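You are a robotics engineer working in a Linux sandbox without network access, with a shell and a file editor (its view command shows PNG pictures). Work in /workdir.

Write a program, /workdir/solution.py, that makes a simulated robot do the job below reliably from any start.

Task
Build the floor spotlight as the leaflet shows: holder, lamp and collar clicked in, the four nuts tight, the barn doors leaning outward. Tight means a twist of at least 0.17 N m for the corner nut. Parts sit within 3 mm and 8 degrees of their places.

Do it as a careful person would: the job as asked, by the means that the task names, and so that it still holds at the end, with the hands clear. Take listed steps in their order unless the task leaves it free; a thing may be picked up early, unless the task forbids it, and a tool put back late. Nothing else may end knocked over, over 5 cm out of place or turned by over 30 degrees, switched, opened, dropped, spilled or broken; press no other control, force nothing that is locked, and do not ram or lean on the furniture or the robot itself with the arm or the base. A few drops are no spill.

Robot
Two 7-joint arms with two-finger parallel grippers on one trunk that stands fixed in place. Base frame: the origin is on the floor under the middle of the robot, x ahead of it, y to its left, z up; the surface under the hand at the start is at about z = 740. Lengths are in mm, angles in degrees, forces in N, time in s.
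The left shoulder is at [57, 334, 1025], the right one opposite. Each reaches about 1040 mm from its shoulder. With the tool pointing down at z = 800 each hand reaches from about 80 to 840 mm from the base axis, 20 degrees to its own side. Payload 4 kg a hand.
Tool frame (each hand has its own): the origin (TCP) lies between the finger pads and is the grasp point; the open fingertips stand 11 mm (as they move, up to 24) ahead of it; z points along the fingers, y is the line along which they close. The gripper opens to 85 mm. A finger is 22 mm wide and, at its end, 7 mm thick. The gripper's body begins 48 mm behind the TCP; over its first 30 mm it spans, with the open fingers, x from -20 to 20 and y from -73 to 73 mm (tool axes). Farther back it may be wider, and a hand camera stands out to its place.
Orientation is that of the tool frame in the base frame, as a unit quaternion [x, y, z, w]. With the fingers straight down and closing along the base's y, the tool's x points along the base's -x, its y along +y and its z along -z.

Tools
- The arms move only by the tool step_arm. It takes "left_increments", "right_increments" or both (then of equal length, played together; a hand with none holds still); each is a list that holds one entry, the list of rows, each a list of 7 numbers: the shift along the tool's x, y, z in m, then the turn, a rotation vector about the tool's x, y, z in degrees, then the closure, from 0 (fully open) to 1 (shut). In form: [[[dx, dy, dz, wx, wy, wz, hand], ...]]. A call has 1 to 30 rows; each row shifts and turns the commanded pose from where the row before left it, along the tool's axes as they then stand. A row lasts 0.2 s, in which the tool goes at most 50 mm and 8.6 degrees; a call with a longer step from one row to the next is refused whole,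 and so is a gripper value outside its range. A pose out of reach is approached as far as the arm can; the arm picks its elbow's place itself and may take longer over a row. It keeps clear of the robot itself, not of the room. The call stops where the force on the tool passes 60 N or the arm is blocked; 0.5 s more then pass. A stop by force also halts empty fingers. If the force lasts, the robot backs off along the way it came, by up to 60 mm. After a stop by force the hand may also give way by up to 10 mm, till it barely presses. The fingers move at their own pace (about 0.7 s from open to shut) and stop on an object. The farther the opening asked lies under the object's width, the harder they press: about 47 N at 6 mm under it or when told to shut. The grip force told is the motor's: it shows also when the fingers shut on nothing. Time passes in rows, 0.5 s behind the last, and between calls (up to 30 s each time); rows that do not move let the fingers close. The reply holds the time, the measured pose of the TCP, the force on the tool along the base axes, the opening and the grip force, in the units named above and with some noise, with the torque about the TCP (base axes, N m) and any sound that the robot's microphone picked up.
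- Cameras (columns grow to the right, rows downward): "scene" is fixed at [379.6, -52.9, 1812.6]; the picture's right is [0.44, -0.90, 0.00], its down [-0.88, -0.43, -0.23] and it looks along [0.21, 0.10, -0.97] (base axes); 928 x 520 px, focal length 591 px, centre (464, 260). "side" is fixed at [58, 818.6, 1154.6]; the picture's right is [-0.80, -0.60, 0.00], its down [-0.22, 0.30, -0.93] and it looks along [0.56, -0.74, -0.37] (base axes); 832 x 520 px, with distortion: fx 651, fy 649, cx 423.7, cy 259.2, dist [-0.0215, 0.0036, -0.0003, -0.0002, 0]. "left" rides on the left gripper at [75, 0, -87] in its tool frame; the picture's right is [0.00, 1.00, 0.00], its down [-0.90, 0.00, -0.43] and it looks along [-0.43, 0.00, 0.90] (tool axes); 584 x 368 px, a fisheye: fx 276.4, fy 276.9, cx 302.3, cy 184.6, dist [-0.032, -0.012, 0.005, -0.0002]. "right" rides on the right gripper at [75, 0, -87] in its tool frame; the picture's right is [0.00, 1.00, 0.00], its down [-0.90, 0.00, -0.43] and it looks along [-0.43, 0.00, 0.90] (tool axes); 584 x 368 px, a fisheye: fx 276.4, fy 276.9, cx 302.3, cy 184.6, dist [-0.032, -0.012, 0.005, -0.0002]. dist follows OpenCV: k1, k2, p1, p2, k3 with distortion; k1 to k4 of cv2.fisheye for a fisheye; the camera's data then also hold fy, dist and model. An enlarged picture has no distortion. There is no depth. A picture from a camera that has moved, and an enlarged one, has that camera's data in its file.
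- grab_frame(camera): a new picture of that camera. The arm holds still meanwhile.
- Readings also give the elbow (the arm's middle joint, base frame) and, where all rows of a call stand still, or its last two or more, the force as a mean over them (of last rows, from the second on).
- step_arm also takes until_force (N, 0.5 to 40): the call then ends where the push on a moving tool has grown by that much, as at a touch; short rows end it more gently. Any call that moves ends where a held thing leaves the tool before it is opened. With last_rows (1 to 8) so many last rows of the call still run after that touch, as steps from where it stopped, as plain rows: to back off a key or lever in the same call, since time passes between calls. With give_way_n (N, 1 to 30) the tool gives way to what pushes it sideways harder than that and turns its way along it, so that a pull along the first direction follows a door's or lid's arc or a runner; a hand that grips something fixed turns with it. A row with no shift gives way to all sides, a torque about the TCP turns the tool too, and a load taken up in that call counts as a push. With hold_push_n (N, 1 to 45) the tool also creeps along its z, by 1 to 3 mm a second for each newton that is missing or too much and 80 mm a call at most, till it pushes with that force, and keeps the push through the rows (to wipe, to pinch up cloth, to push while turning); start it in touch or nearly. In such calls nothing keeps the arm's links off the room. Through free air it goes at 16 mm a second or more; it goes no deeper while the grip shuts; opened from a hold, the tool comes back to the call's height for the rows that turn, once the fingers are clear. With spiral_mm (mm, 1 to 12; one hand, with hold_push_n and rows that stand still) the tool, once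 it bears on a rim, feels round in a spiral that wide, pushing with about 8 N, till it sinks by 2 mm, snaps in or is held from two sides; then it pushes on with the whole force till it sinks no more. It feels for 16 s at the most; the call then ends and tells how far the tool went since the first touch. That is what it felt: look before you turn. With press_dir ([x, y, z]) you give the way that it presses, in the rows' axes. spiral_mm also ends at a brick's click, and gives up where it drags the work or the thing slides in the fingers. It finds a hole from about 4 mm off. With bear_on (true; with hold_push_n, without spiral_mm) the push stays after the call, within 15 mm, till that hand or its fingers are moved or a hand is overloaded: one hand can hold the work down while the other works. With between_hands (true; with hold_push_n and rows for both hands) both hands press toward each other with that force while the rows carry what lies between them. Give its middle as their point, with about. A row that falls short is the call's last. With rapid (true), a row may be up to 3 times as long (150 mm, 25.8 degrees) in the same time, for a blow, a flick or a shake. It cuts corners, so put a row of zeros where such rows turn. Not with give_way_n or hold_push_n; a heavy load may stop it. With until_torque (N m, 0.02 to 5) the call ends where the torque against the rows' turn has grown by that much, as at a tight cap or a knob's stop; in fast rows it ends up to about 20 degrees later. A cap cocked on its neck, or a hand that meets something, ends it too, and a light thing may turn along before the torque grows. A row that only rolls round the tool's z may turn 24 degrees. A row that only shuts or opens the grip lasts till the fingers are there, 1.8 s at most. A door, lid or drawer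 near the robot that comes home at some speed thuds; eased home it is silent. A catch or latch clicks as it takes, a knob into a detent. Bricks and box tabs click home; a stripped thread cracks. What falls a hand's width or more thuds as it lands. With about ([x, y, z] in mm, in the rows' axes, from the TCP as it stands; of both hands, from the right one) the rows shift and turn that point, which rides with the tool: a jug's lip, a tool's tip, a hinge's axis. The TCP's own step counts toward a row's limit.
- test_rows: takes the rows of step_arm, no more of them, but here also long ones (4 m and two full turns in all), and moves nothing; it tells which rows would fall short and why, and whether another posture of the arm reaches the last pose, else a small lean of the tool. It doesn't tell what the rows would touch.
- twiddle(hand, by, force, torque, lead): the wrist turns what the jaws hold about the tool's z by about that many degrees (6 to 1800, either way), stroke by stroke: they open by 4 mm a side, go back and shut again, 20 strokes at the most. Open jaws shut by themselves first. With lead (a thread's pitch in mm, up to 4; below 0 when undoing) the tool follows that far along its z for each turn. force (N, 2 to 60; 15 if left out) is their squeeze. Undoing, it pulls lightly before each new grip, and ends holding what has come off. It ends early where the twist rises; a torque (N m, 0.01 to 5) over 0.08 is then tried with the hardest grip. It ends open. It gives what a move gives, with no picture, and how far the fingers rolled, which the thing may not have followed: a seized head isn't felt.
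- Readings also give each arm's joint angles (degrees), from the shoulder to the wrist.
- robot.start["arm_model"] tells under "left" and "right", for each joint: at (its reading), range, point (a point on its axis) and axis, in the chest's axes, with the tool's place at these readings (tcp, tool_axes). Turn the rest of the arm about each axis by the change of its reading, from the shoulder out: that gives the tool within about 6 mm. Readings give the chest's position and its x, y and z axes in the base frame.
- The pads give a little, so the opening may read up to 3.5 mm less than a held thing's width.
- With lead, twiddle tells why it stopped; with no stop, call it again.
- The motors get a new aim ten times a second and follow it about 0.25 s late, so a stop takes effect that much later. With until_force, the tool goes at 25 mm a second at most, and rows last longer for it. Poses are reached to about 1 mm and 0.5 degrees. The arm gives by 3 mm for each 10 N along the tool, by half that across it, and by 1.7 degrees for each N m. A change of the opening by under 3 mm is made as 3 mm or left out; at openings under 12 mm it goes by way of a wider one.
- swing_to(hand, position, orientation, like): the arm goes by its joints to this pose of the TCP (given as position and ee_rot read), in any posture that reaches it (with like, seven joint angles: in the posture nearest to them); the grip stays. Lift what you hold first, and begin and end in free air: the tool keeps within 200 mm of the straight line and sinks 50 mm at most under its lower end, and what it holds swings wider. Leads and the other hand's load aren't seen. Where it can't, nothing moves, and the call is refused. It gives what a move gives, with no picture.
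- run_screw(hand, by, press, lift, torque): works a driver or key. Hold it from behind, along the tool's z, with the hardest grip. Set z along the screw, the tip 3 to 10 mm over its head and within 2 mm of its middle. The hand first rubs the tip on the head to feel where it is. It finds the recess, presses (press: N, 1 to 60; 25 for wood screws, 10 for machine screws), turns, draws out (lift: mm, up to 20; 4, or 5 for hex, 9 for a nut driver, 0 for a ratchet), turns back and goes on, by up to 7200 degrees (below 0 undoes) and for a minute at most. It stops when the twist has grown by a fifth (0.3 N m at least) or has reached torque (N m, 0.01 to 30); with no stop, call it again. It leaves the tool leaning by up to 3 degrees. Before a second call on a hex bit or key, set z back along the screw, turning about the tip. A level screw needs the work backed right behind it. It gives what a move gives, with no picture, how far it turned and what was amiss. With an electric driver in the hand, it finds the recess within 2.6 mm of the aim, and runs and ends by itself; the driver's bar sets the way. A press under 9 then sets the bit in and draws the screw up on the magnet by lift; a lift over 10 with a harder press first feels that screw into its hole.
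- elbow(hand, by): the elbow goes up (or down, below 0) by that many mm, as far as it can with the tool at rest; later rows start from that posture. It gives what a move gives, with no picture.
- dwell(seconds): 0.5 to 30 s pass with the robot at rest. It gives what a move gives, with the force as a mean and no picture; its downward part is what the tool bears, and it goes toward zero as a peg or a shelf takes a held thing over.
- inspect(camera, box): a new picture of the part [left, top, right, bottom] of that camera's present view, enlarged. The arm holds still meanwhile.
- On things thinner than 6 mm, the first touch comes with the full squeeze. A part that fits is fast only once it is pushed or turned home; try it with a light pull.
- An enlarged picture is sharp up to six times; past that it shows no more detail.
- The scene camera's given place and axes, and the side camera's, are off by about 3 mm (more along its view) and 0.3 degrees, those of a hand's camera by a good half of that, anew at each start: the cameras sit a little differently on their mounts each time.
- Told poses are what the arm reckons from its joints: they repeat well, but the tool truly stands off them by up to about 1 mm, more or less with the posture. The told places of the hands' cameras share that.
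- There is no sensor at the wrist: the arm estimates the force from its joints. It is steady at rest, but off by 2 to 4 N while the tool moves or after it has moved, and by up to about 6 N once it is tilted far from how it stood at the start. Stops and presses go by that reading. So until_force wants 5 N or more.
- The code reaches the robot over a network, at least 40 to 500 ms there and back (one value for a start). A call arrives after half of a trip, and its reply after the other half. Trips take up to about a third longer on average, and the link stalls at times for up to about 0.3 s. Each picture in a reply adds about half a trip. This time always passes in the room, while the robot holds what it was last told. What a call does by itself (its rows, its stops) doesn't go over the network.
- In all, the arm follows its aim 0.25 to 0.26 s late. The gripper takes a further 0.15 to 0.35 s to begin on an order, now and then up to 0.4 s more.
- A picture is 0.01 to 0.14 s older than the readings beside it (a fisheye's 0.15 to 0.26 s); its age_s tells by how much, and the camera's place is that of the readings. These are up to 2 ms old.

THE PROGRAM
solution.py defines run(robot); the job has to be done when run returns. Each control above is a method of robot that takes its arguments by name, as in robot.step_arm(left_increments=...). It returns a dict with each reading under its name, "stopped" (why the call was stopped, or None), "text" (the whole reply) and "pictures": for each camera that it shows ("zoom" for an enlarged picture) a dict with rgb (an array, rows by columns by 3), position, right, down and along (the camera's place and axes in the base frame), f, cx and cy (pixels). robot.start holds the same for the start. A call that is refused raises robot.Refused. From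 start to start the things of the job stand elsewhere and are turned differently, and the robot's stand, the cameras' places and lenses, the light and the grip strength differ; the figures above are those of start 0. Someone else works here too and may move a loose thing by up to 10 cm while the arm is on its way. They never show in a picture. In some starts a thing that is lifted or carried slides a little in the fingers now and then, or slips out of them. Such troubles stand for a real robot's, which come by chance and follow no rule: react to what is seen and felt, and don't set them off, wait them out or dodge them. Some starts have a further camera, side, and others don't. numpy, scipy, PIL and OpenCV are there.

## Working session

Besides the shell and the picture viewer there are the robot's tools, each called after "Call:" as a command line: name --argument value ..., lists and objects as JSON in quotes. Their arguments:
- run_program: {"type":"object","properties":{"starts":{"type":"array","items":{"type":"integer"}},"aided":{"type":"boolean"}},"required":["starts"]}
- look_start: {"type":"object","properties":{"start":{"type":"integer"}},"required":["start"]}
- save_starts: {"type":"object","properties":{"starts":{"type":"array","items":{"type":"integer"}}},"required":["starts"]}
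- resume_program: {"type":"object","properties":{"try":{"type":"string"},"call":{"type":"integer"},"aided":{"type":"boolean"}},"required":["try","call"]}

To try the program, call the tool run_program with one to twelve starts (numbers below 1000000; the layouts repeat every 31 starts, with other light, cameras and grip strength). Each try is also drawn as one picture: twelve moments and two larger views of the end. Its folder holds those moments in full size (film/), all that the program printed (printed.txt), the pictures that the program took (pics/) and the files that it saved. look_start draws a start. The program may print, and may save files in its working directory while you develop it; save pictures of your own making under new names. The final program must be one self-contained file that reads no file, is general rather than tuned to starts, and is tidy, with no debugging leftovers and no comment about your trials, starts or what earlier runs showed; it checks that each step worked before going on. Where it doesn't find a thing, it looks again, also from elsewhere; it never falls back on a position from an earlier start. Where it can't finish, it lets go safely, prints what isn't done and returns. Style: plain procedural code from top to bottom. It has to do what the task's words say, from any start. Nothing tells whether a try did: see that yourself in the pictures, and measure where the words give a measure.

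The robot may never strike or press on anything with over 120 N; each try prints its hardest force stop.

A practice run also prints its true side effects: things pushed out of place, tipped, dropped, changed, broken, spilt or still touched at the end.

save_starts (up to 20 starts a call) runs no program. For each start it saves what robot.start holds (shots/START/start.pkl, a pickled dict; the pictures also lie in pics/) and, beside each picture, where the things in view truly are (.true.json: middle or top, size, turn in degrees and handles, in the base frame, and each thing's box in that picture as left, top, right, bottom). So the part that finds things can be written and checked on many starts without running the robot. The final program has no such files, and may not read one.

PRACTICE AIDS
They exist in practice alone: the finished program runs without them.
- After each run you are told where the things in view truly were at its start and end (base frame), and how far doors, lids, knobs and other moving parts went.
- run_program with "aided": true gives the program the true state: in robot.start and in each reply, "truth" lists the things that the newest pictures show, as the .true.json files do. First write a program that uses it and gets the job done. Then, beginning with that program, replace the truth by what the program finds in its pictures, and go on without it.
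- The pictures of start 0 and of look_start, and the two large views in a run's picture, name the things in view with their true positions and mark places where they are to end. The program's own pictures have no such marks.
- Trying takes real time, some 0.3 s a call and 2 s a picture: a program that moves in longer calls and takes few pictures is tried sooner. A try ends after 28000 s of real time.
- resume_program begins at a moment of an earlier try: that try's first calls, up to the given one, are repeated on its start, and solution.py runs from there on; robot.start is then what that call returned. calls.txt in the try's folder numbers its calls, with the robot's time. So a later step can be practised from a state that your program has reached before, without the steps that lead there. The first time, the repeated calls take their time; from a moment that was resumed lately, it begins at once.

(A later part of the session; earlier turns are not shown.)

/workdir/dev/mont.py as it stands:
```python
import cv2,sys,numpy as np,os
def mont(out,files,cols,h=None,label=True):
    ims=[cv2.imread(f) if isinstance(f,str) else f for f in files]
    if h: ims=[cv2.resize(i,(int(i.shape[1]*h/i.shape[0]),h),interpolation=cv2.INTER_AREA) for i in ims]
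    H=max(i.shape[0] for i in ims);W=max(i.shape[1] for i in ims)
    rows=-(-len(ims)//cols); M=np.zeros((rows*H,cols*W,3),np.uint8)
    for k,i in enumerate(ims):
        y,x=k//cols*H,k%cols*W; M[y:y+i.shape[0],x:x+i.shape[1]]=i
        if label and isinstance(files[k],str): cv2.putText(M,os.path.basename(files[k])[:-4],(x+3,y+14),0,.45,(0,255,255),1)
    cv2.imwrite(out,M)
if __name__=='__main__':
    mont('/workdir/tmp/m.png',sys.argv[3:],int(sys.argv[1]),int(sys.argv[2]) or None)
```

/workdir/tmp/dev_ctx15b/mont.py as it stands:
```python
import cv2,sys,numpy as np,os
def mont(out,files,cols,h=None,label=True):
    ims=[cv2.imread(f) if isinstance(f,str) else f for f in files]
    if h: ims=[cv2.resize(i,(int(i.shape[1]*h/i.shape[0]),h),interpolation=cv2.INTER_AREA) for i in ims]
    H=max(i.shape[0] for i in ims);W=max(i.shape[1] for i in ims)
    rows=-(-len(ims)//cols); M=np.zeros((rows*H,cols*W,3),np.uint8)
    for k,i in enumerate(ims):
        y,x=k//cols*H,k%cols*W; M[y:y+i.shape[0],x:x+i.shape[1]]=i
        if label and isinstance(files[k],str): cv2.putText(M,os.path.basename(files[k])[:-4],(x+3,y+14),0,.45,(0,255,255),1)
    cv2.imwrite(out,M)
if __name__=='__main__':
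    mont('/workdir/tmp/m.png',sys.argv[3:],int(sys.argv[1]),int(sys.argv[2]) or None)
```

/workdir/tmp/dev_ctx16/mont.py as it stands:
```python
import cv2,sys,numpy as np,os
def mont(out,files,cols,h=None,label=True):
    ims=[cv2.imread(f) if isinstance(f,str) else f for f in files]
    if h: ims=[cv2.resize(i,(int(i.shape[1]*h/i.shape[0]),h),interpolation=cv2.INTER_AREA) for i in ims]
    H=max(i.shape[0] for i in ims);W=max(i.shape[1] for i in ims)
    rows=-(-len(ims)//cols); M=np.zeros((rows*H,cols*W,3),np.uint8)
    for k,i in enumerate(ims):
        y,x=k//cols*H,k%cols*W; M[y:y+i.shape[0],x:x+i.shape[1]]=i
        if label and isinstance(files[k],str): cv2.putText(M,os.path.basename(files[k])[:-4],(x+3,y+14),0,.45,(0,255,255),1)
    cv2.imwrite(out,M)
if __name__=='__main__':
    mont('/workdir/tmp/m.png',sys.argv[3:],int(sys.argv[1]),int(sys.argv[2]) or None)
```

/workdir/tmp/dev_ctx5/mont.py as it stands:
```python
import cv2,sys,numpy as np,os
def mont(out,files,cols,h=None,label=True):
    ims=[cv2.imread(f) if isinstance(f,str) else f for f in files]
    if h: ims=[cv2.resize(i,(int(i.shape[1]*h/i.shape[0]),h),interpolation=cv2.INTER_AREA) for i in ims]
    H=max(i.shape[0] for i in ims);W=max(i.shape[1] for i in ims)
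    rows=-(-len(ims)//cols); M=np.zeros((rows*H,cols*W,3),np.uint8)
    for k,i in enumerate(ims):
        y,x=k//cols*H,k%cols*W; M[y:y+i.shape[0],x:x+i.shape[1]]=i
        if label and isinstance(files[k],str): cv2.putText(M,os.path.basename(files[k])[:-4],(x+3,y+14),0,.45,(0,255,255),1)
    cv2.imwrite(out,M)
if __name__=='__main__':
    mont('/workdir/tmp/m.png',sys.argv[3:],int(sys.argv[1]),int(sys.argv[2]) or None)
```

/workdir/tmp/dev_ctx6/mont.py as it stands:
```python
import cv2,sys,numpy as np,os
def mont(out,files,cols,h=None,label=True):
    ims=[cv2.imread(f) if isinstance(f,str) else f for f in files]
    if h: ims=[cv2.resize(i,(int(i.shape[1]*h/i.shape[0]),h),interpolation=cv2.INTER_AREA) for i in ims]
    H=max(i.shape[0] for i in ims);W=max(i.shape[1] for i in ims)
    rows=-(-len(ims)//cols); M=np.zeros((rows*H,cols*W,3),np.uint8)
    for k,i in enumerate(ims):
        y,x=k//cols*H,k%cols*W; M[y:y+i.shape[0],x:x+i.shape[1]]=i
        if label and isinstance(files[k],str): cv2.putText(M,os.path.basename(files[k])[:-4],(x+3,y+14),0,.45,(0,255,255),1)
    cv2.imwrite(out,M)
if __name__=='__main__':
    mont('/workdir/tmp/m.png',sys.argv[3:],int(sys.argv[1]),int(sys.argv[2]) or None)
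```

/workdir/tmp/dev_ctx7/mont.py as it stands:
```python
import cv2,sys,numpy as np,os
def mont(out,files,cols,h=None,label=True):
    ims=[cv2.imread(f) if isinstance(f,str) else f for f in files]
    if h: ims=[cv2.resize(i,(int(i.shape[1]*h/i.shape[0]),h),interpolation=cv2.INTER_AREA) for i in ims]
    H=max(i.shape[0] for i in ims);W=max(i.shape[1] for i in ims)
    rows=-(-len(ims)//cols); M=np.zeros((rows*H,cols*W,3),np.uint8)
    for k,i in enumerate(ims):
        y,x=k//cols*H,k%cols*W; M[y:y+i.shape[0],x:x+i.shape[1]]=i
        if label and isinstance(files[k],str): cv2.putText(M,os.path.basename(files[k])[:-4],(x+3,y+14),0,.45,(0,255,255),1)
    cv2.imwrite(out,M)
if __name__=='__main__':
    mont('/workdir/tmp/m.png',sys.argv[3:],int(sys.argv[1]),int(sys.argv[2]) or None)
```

```bash
cd /workdir; cmp solution.py runs/055_start381/solution.py && cmp solution.py tmp/final_v3.py && echo same; wc -l solution.py; grep -nE "open\(|pickle|truth|/workdir|imwrite|^import|^from|print\(" solution.py; python3 - <<'E'
import glob,os,sys,cv2
sys.path.insert(0,'dev')
from mont import mont
ims=[]
for s in range(370,382):
    ps=sorted(glob.glob('runs/055_start%d/pics/*_zoom.png'%s),key=lambda p:int(os.path.basename(p).split('_')[0]))
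    if not ps: print('no pics',s); continue
    i=cv2.resize(cv2.imread(ps[-1]),(370,370),interpolation=cv2.INTER_AREA)
    i=(255*(i/255.)**0.7).astype('uint8'); cv2.putText(i,str(s),(3,16),0,.6,(0,255,255),2); ims.append(i)
mont('tmp/m.png',ims,4)
ims=[]
for s in range(370,382):
    i=cv2.imread('runs/055_start%d/film.png'%s)
    if i is None: continue
    i=cv2.resize(i[410:590,960:1280],None,fx=1.5,fy=1.5,interpolation=cv2.INTER_CUBIC); cv2.putText(i,str(s),(3,30),0,.6,(0,255,255),2); ims.append(i)
mont('tmp/m1.png',ims,3)
E
```

```text
same
2622 solution.py
7:import cv2
8:import numpy as np
9:from scipy import ndimage
10:from scipy.spatial import cKDTree
11:from scipy.spatial.transform import Rotation
2588:            print("%s: %s" % (step["kind"], trouble))
2609:            print(trouble)
2619:        print(trouble)
2622:    print("Not done: " + ", ".join(left) if left else "The spotlight is built.")
```

View /workdir/tmp/m.png

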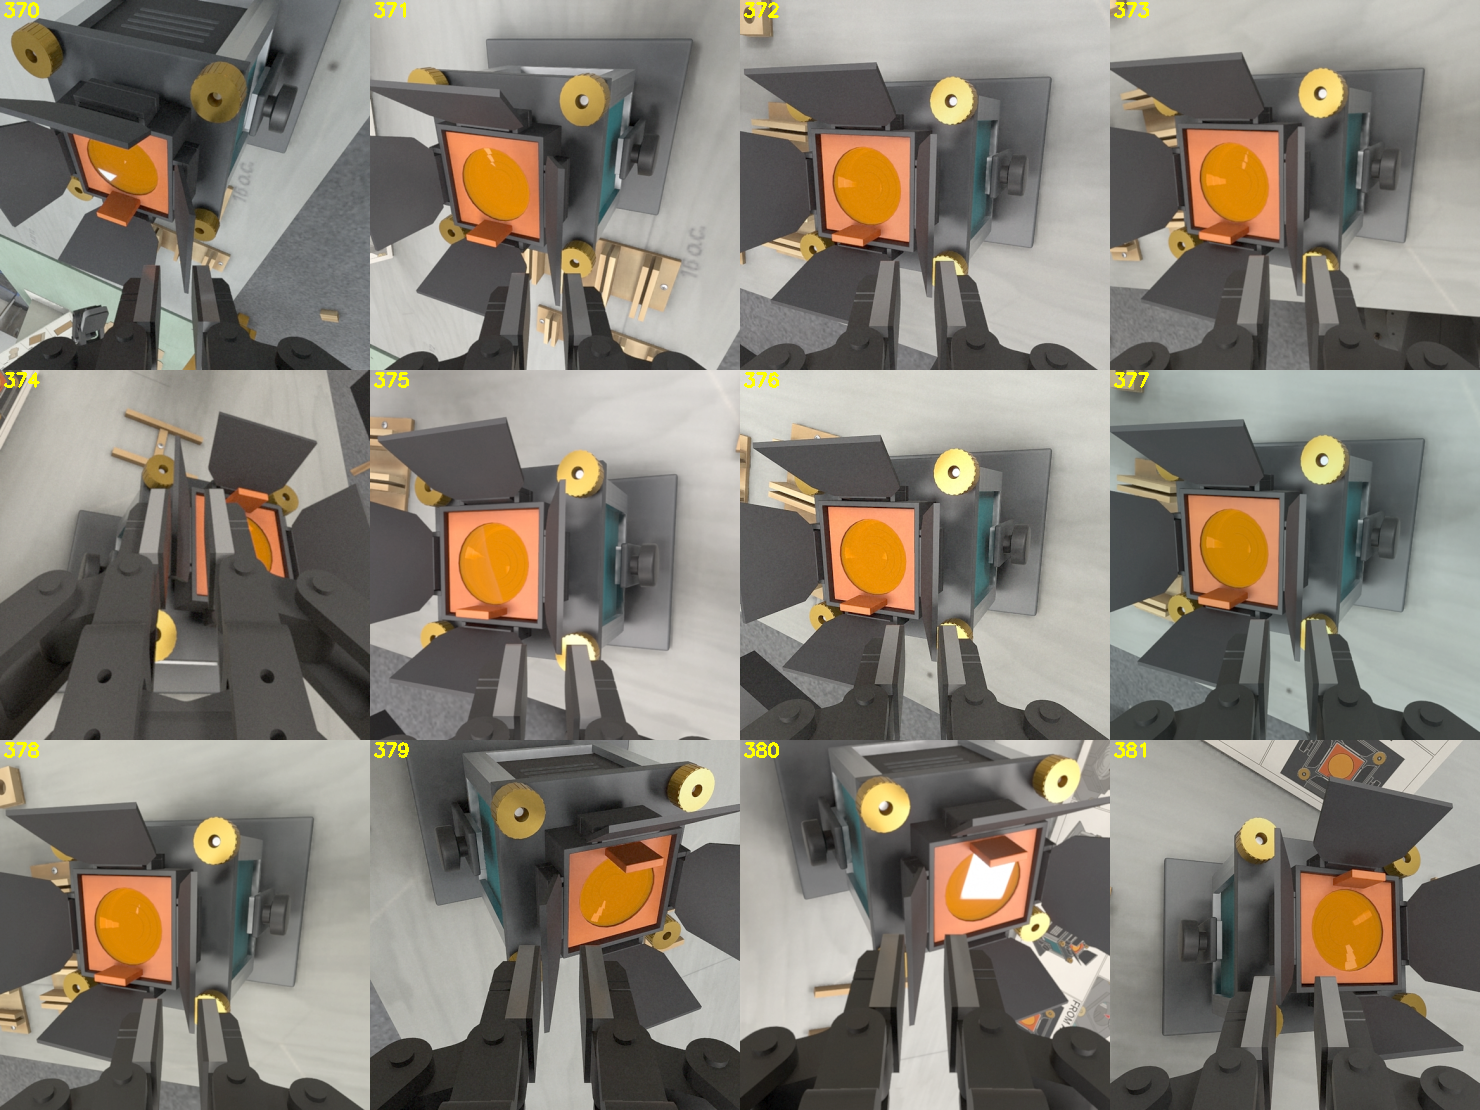

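View /workdir/tmp/m1.png

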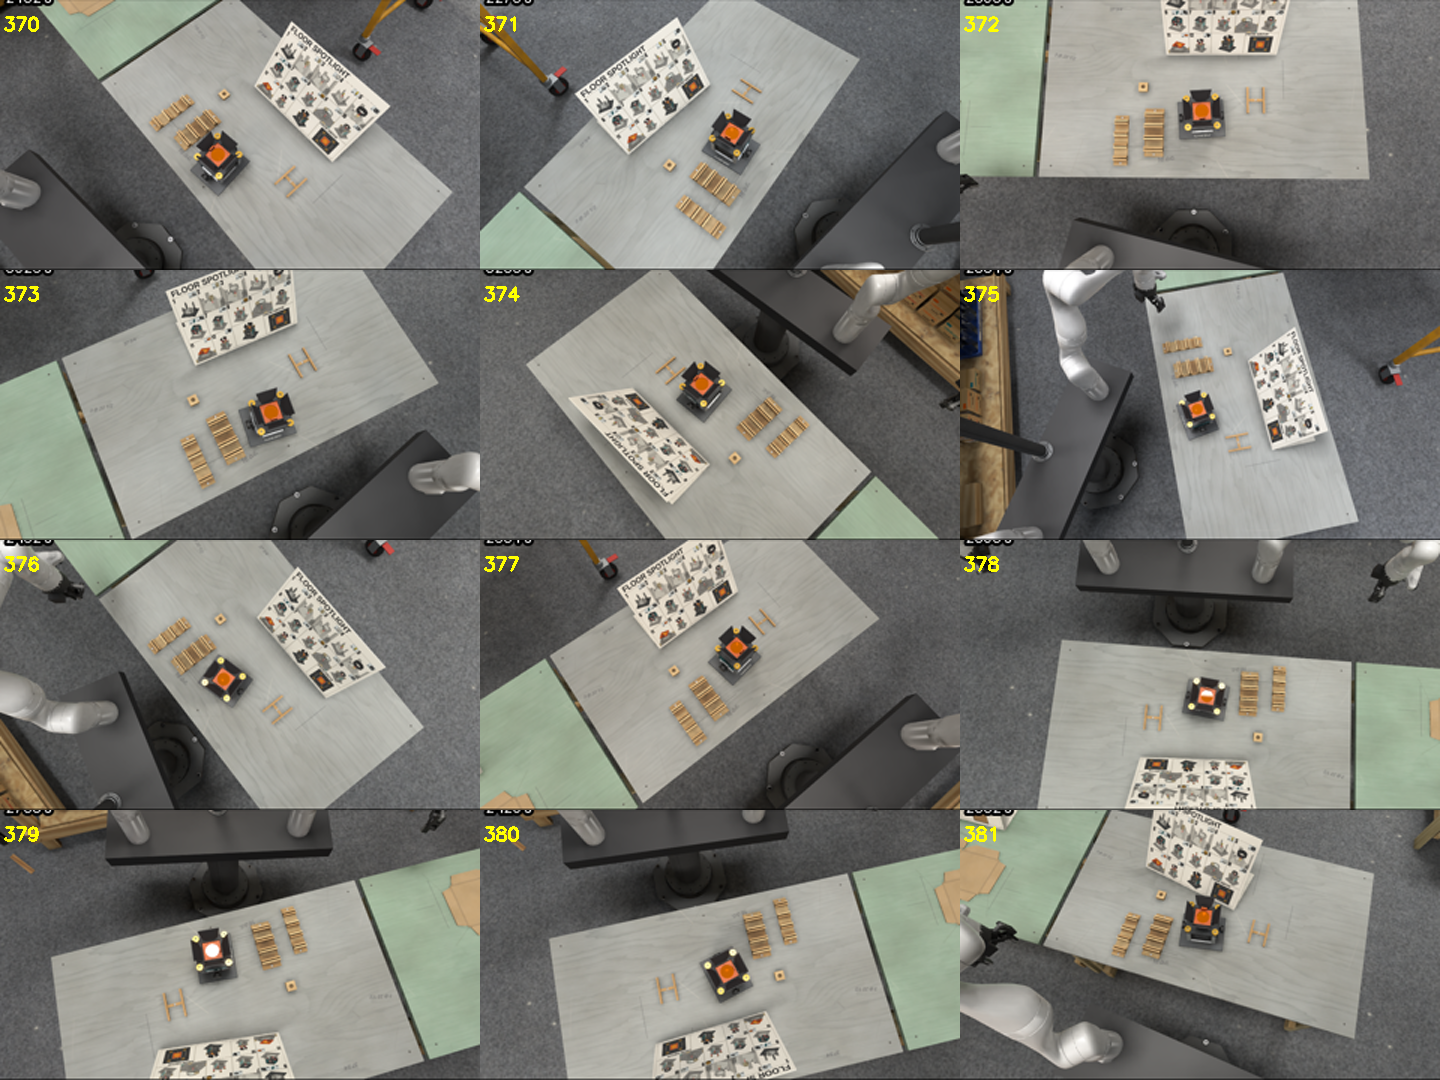

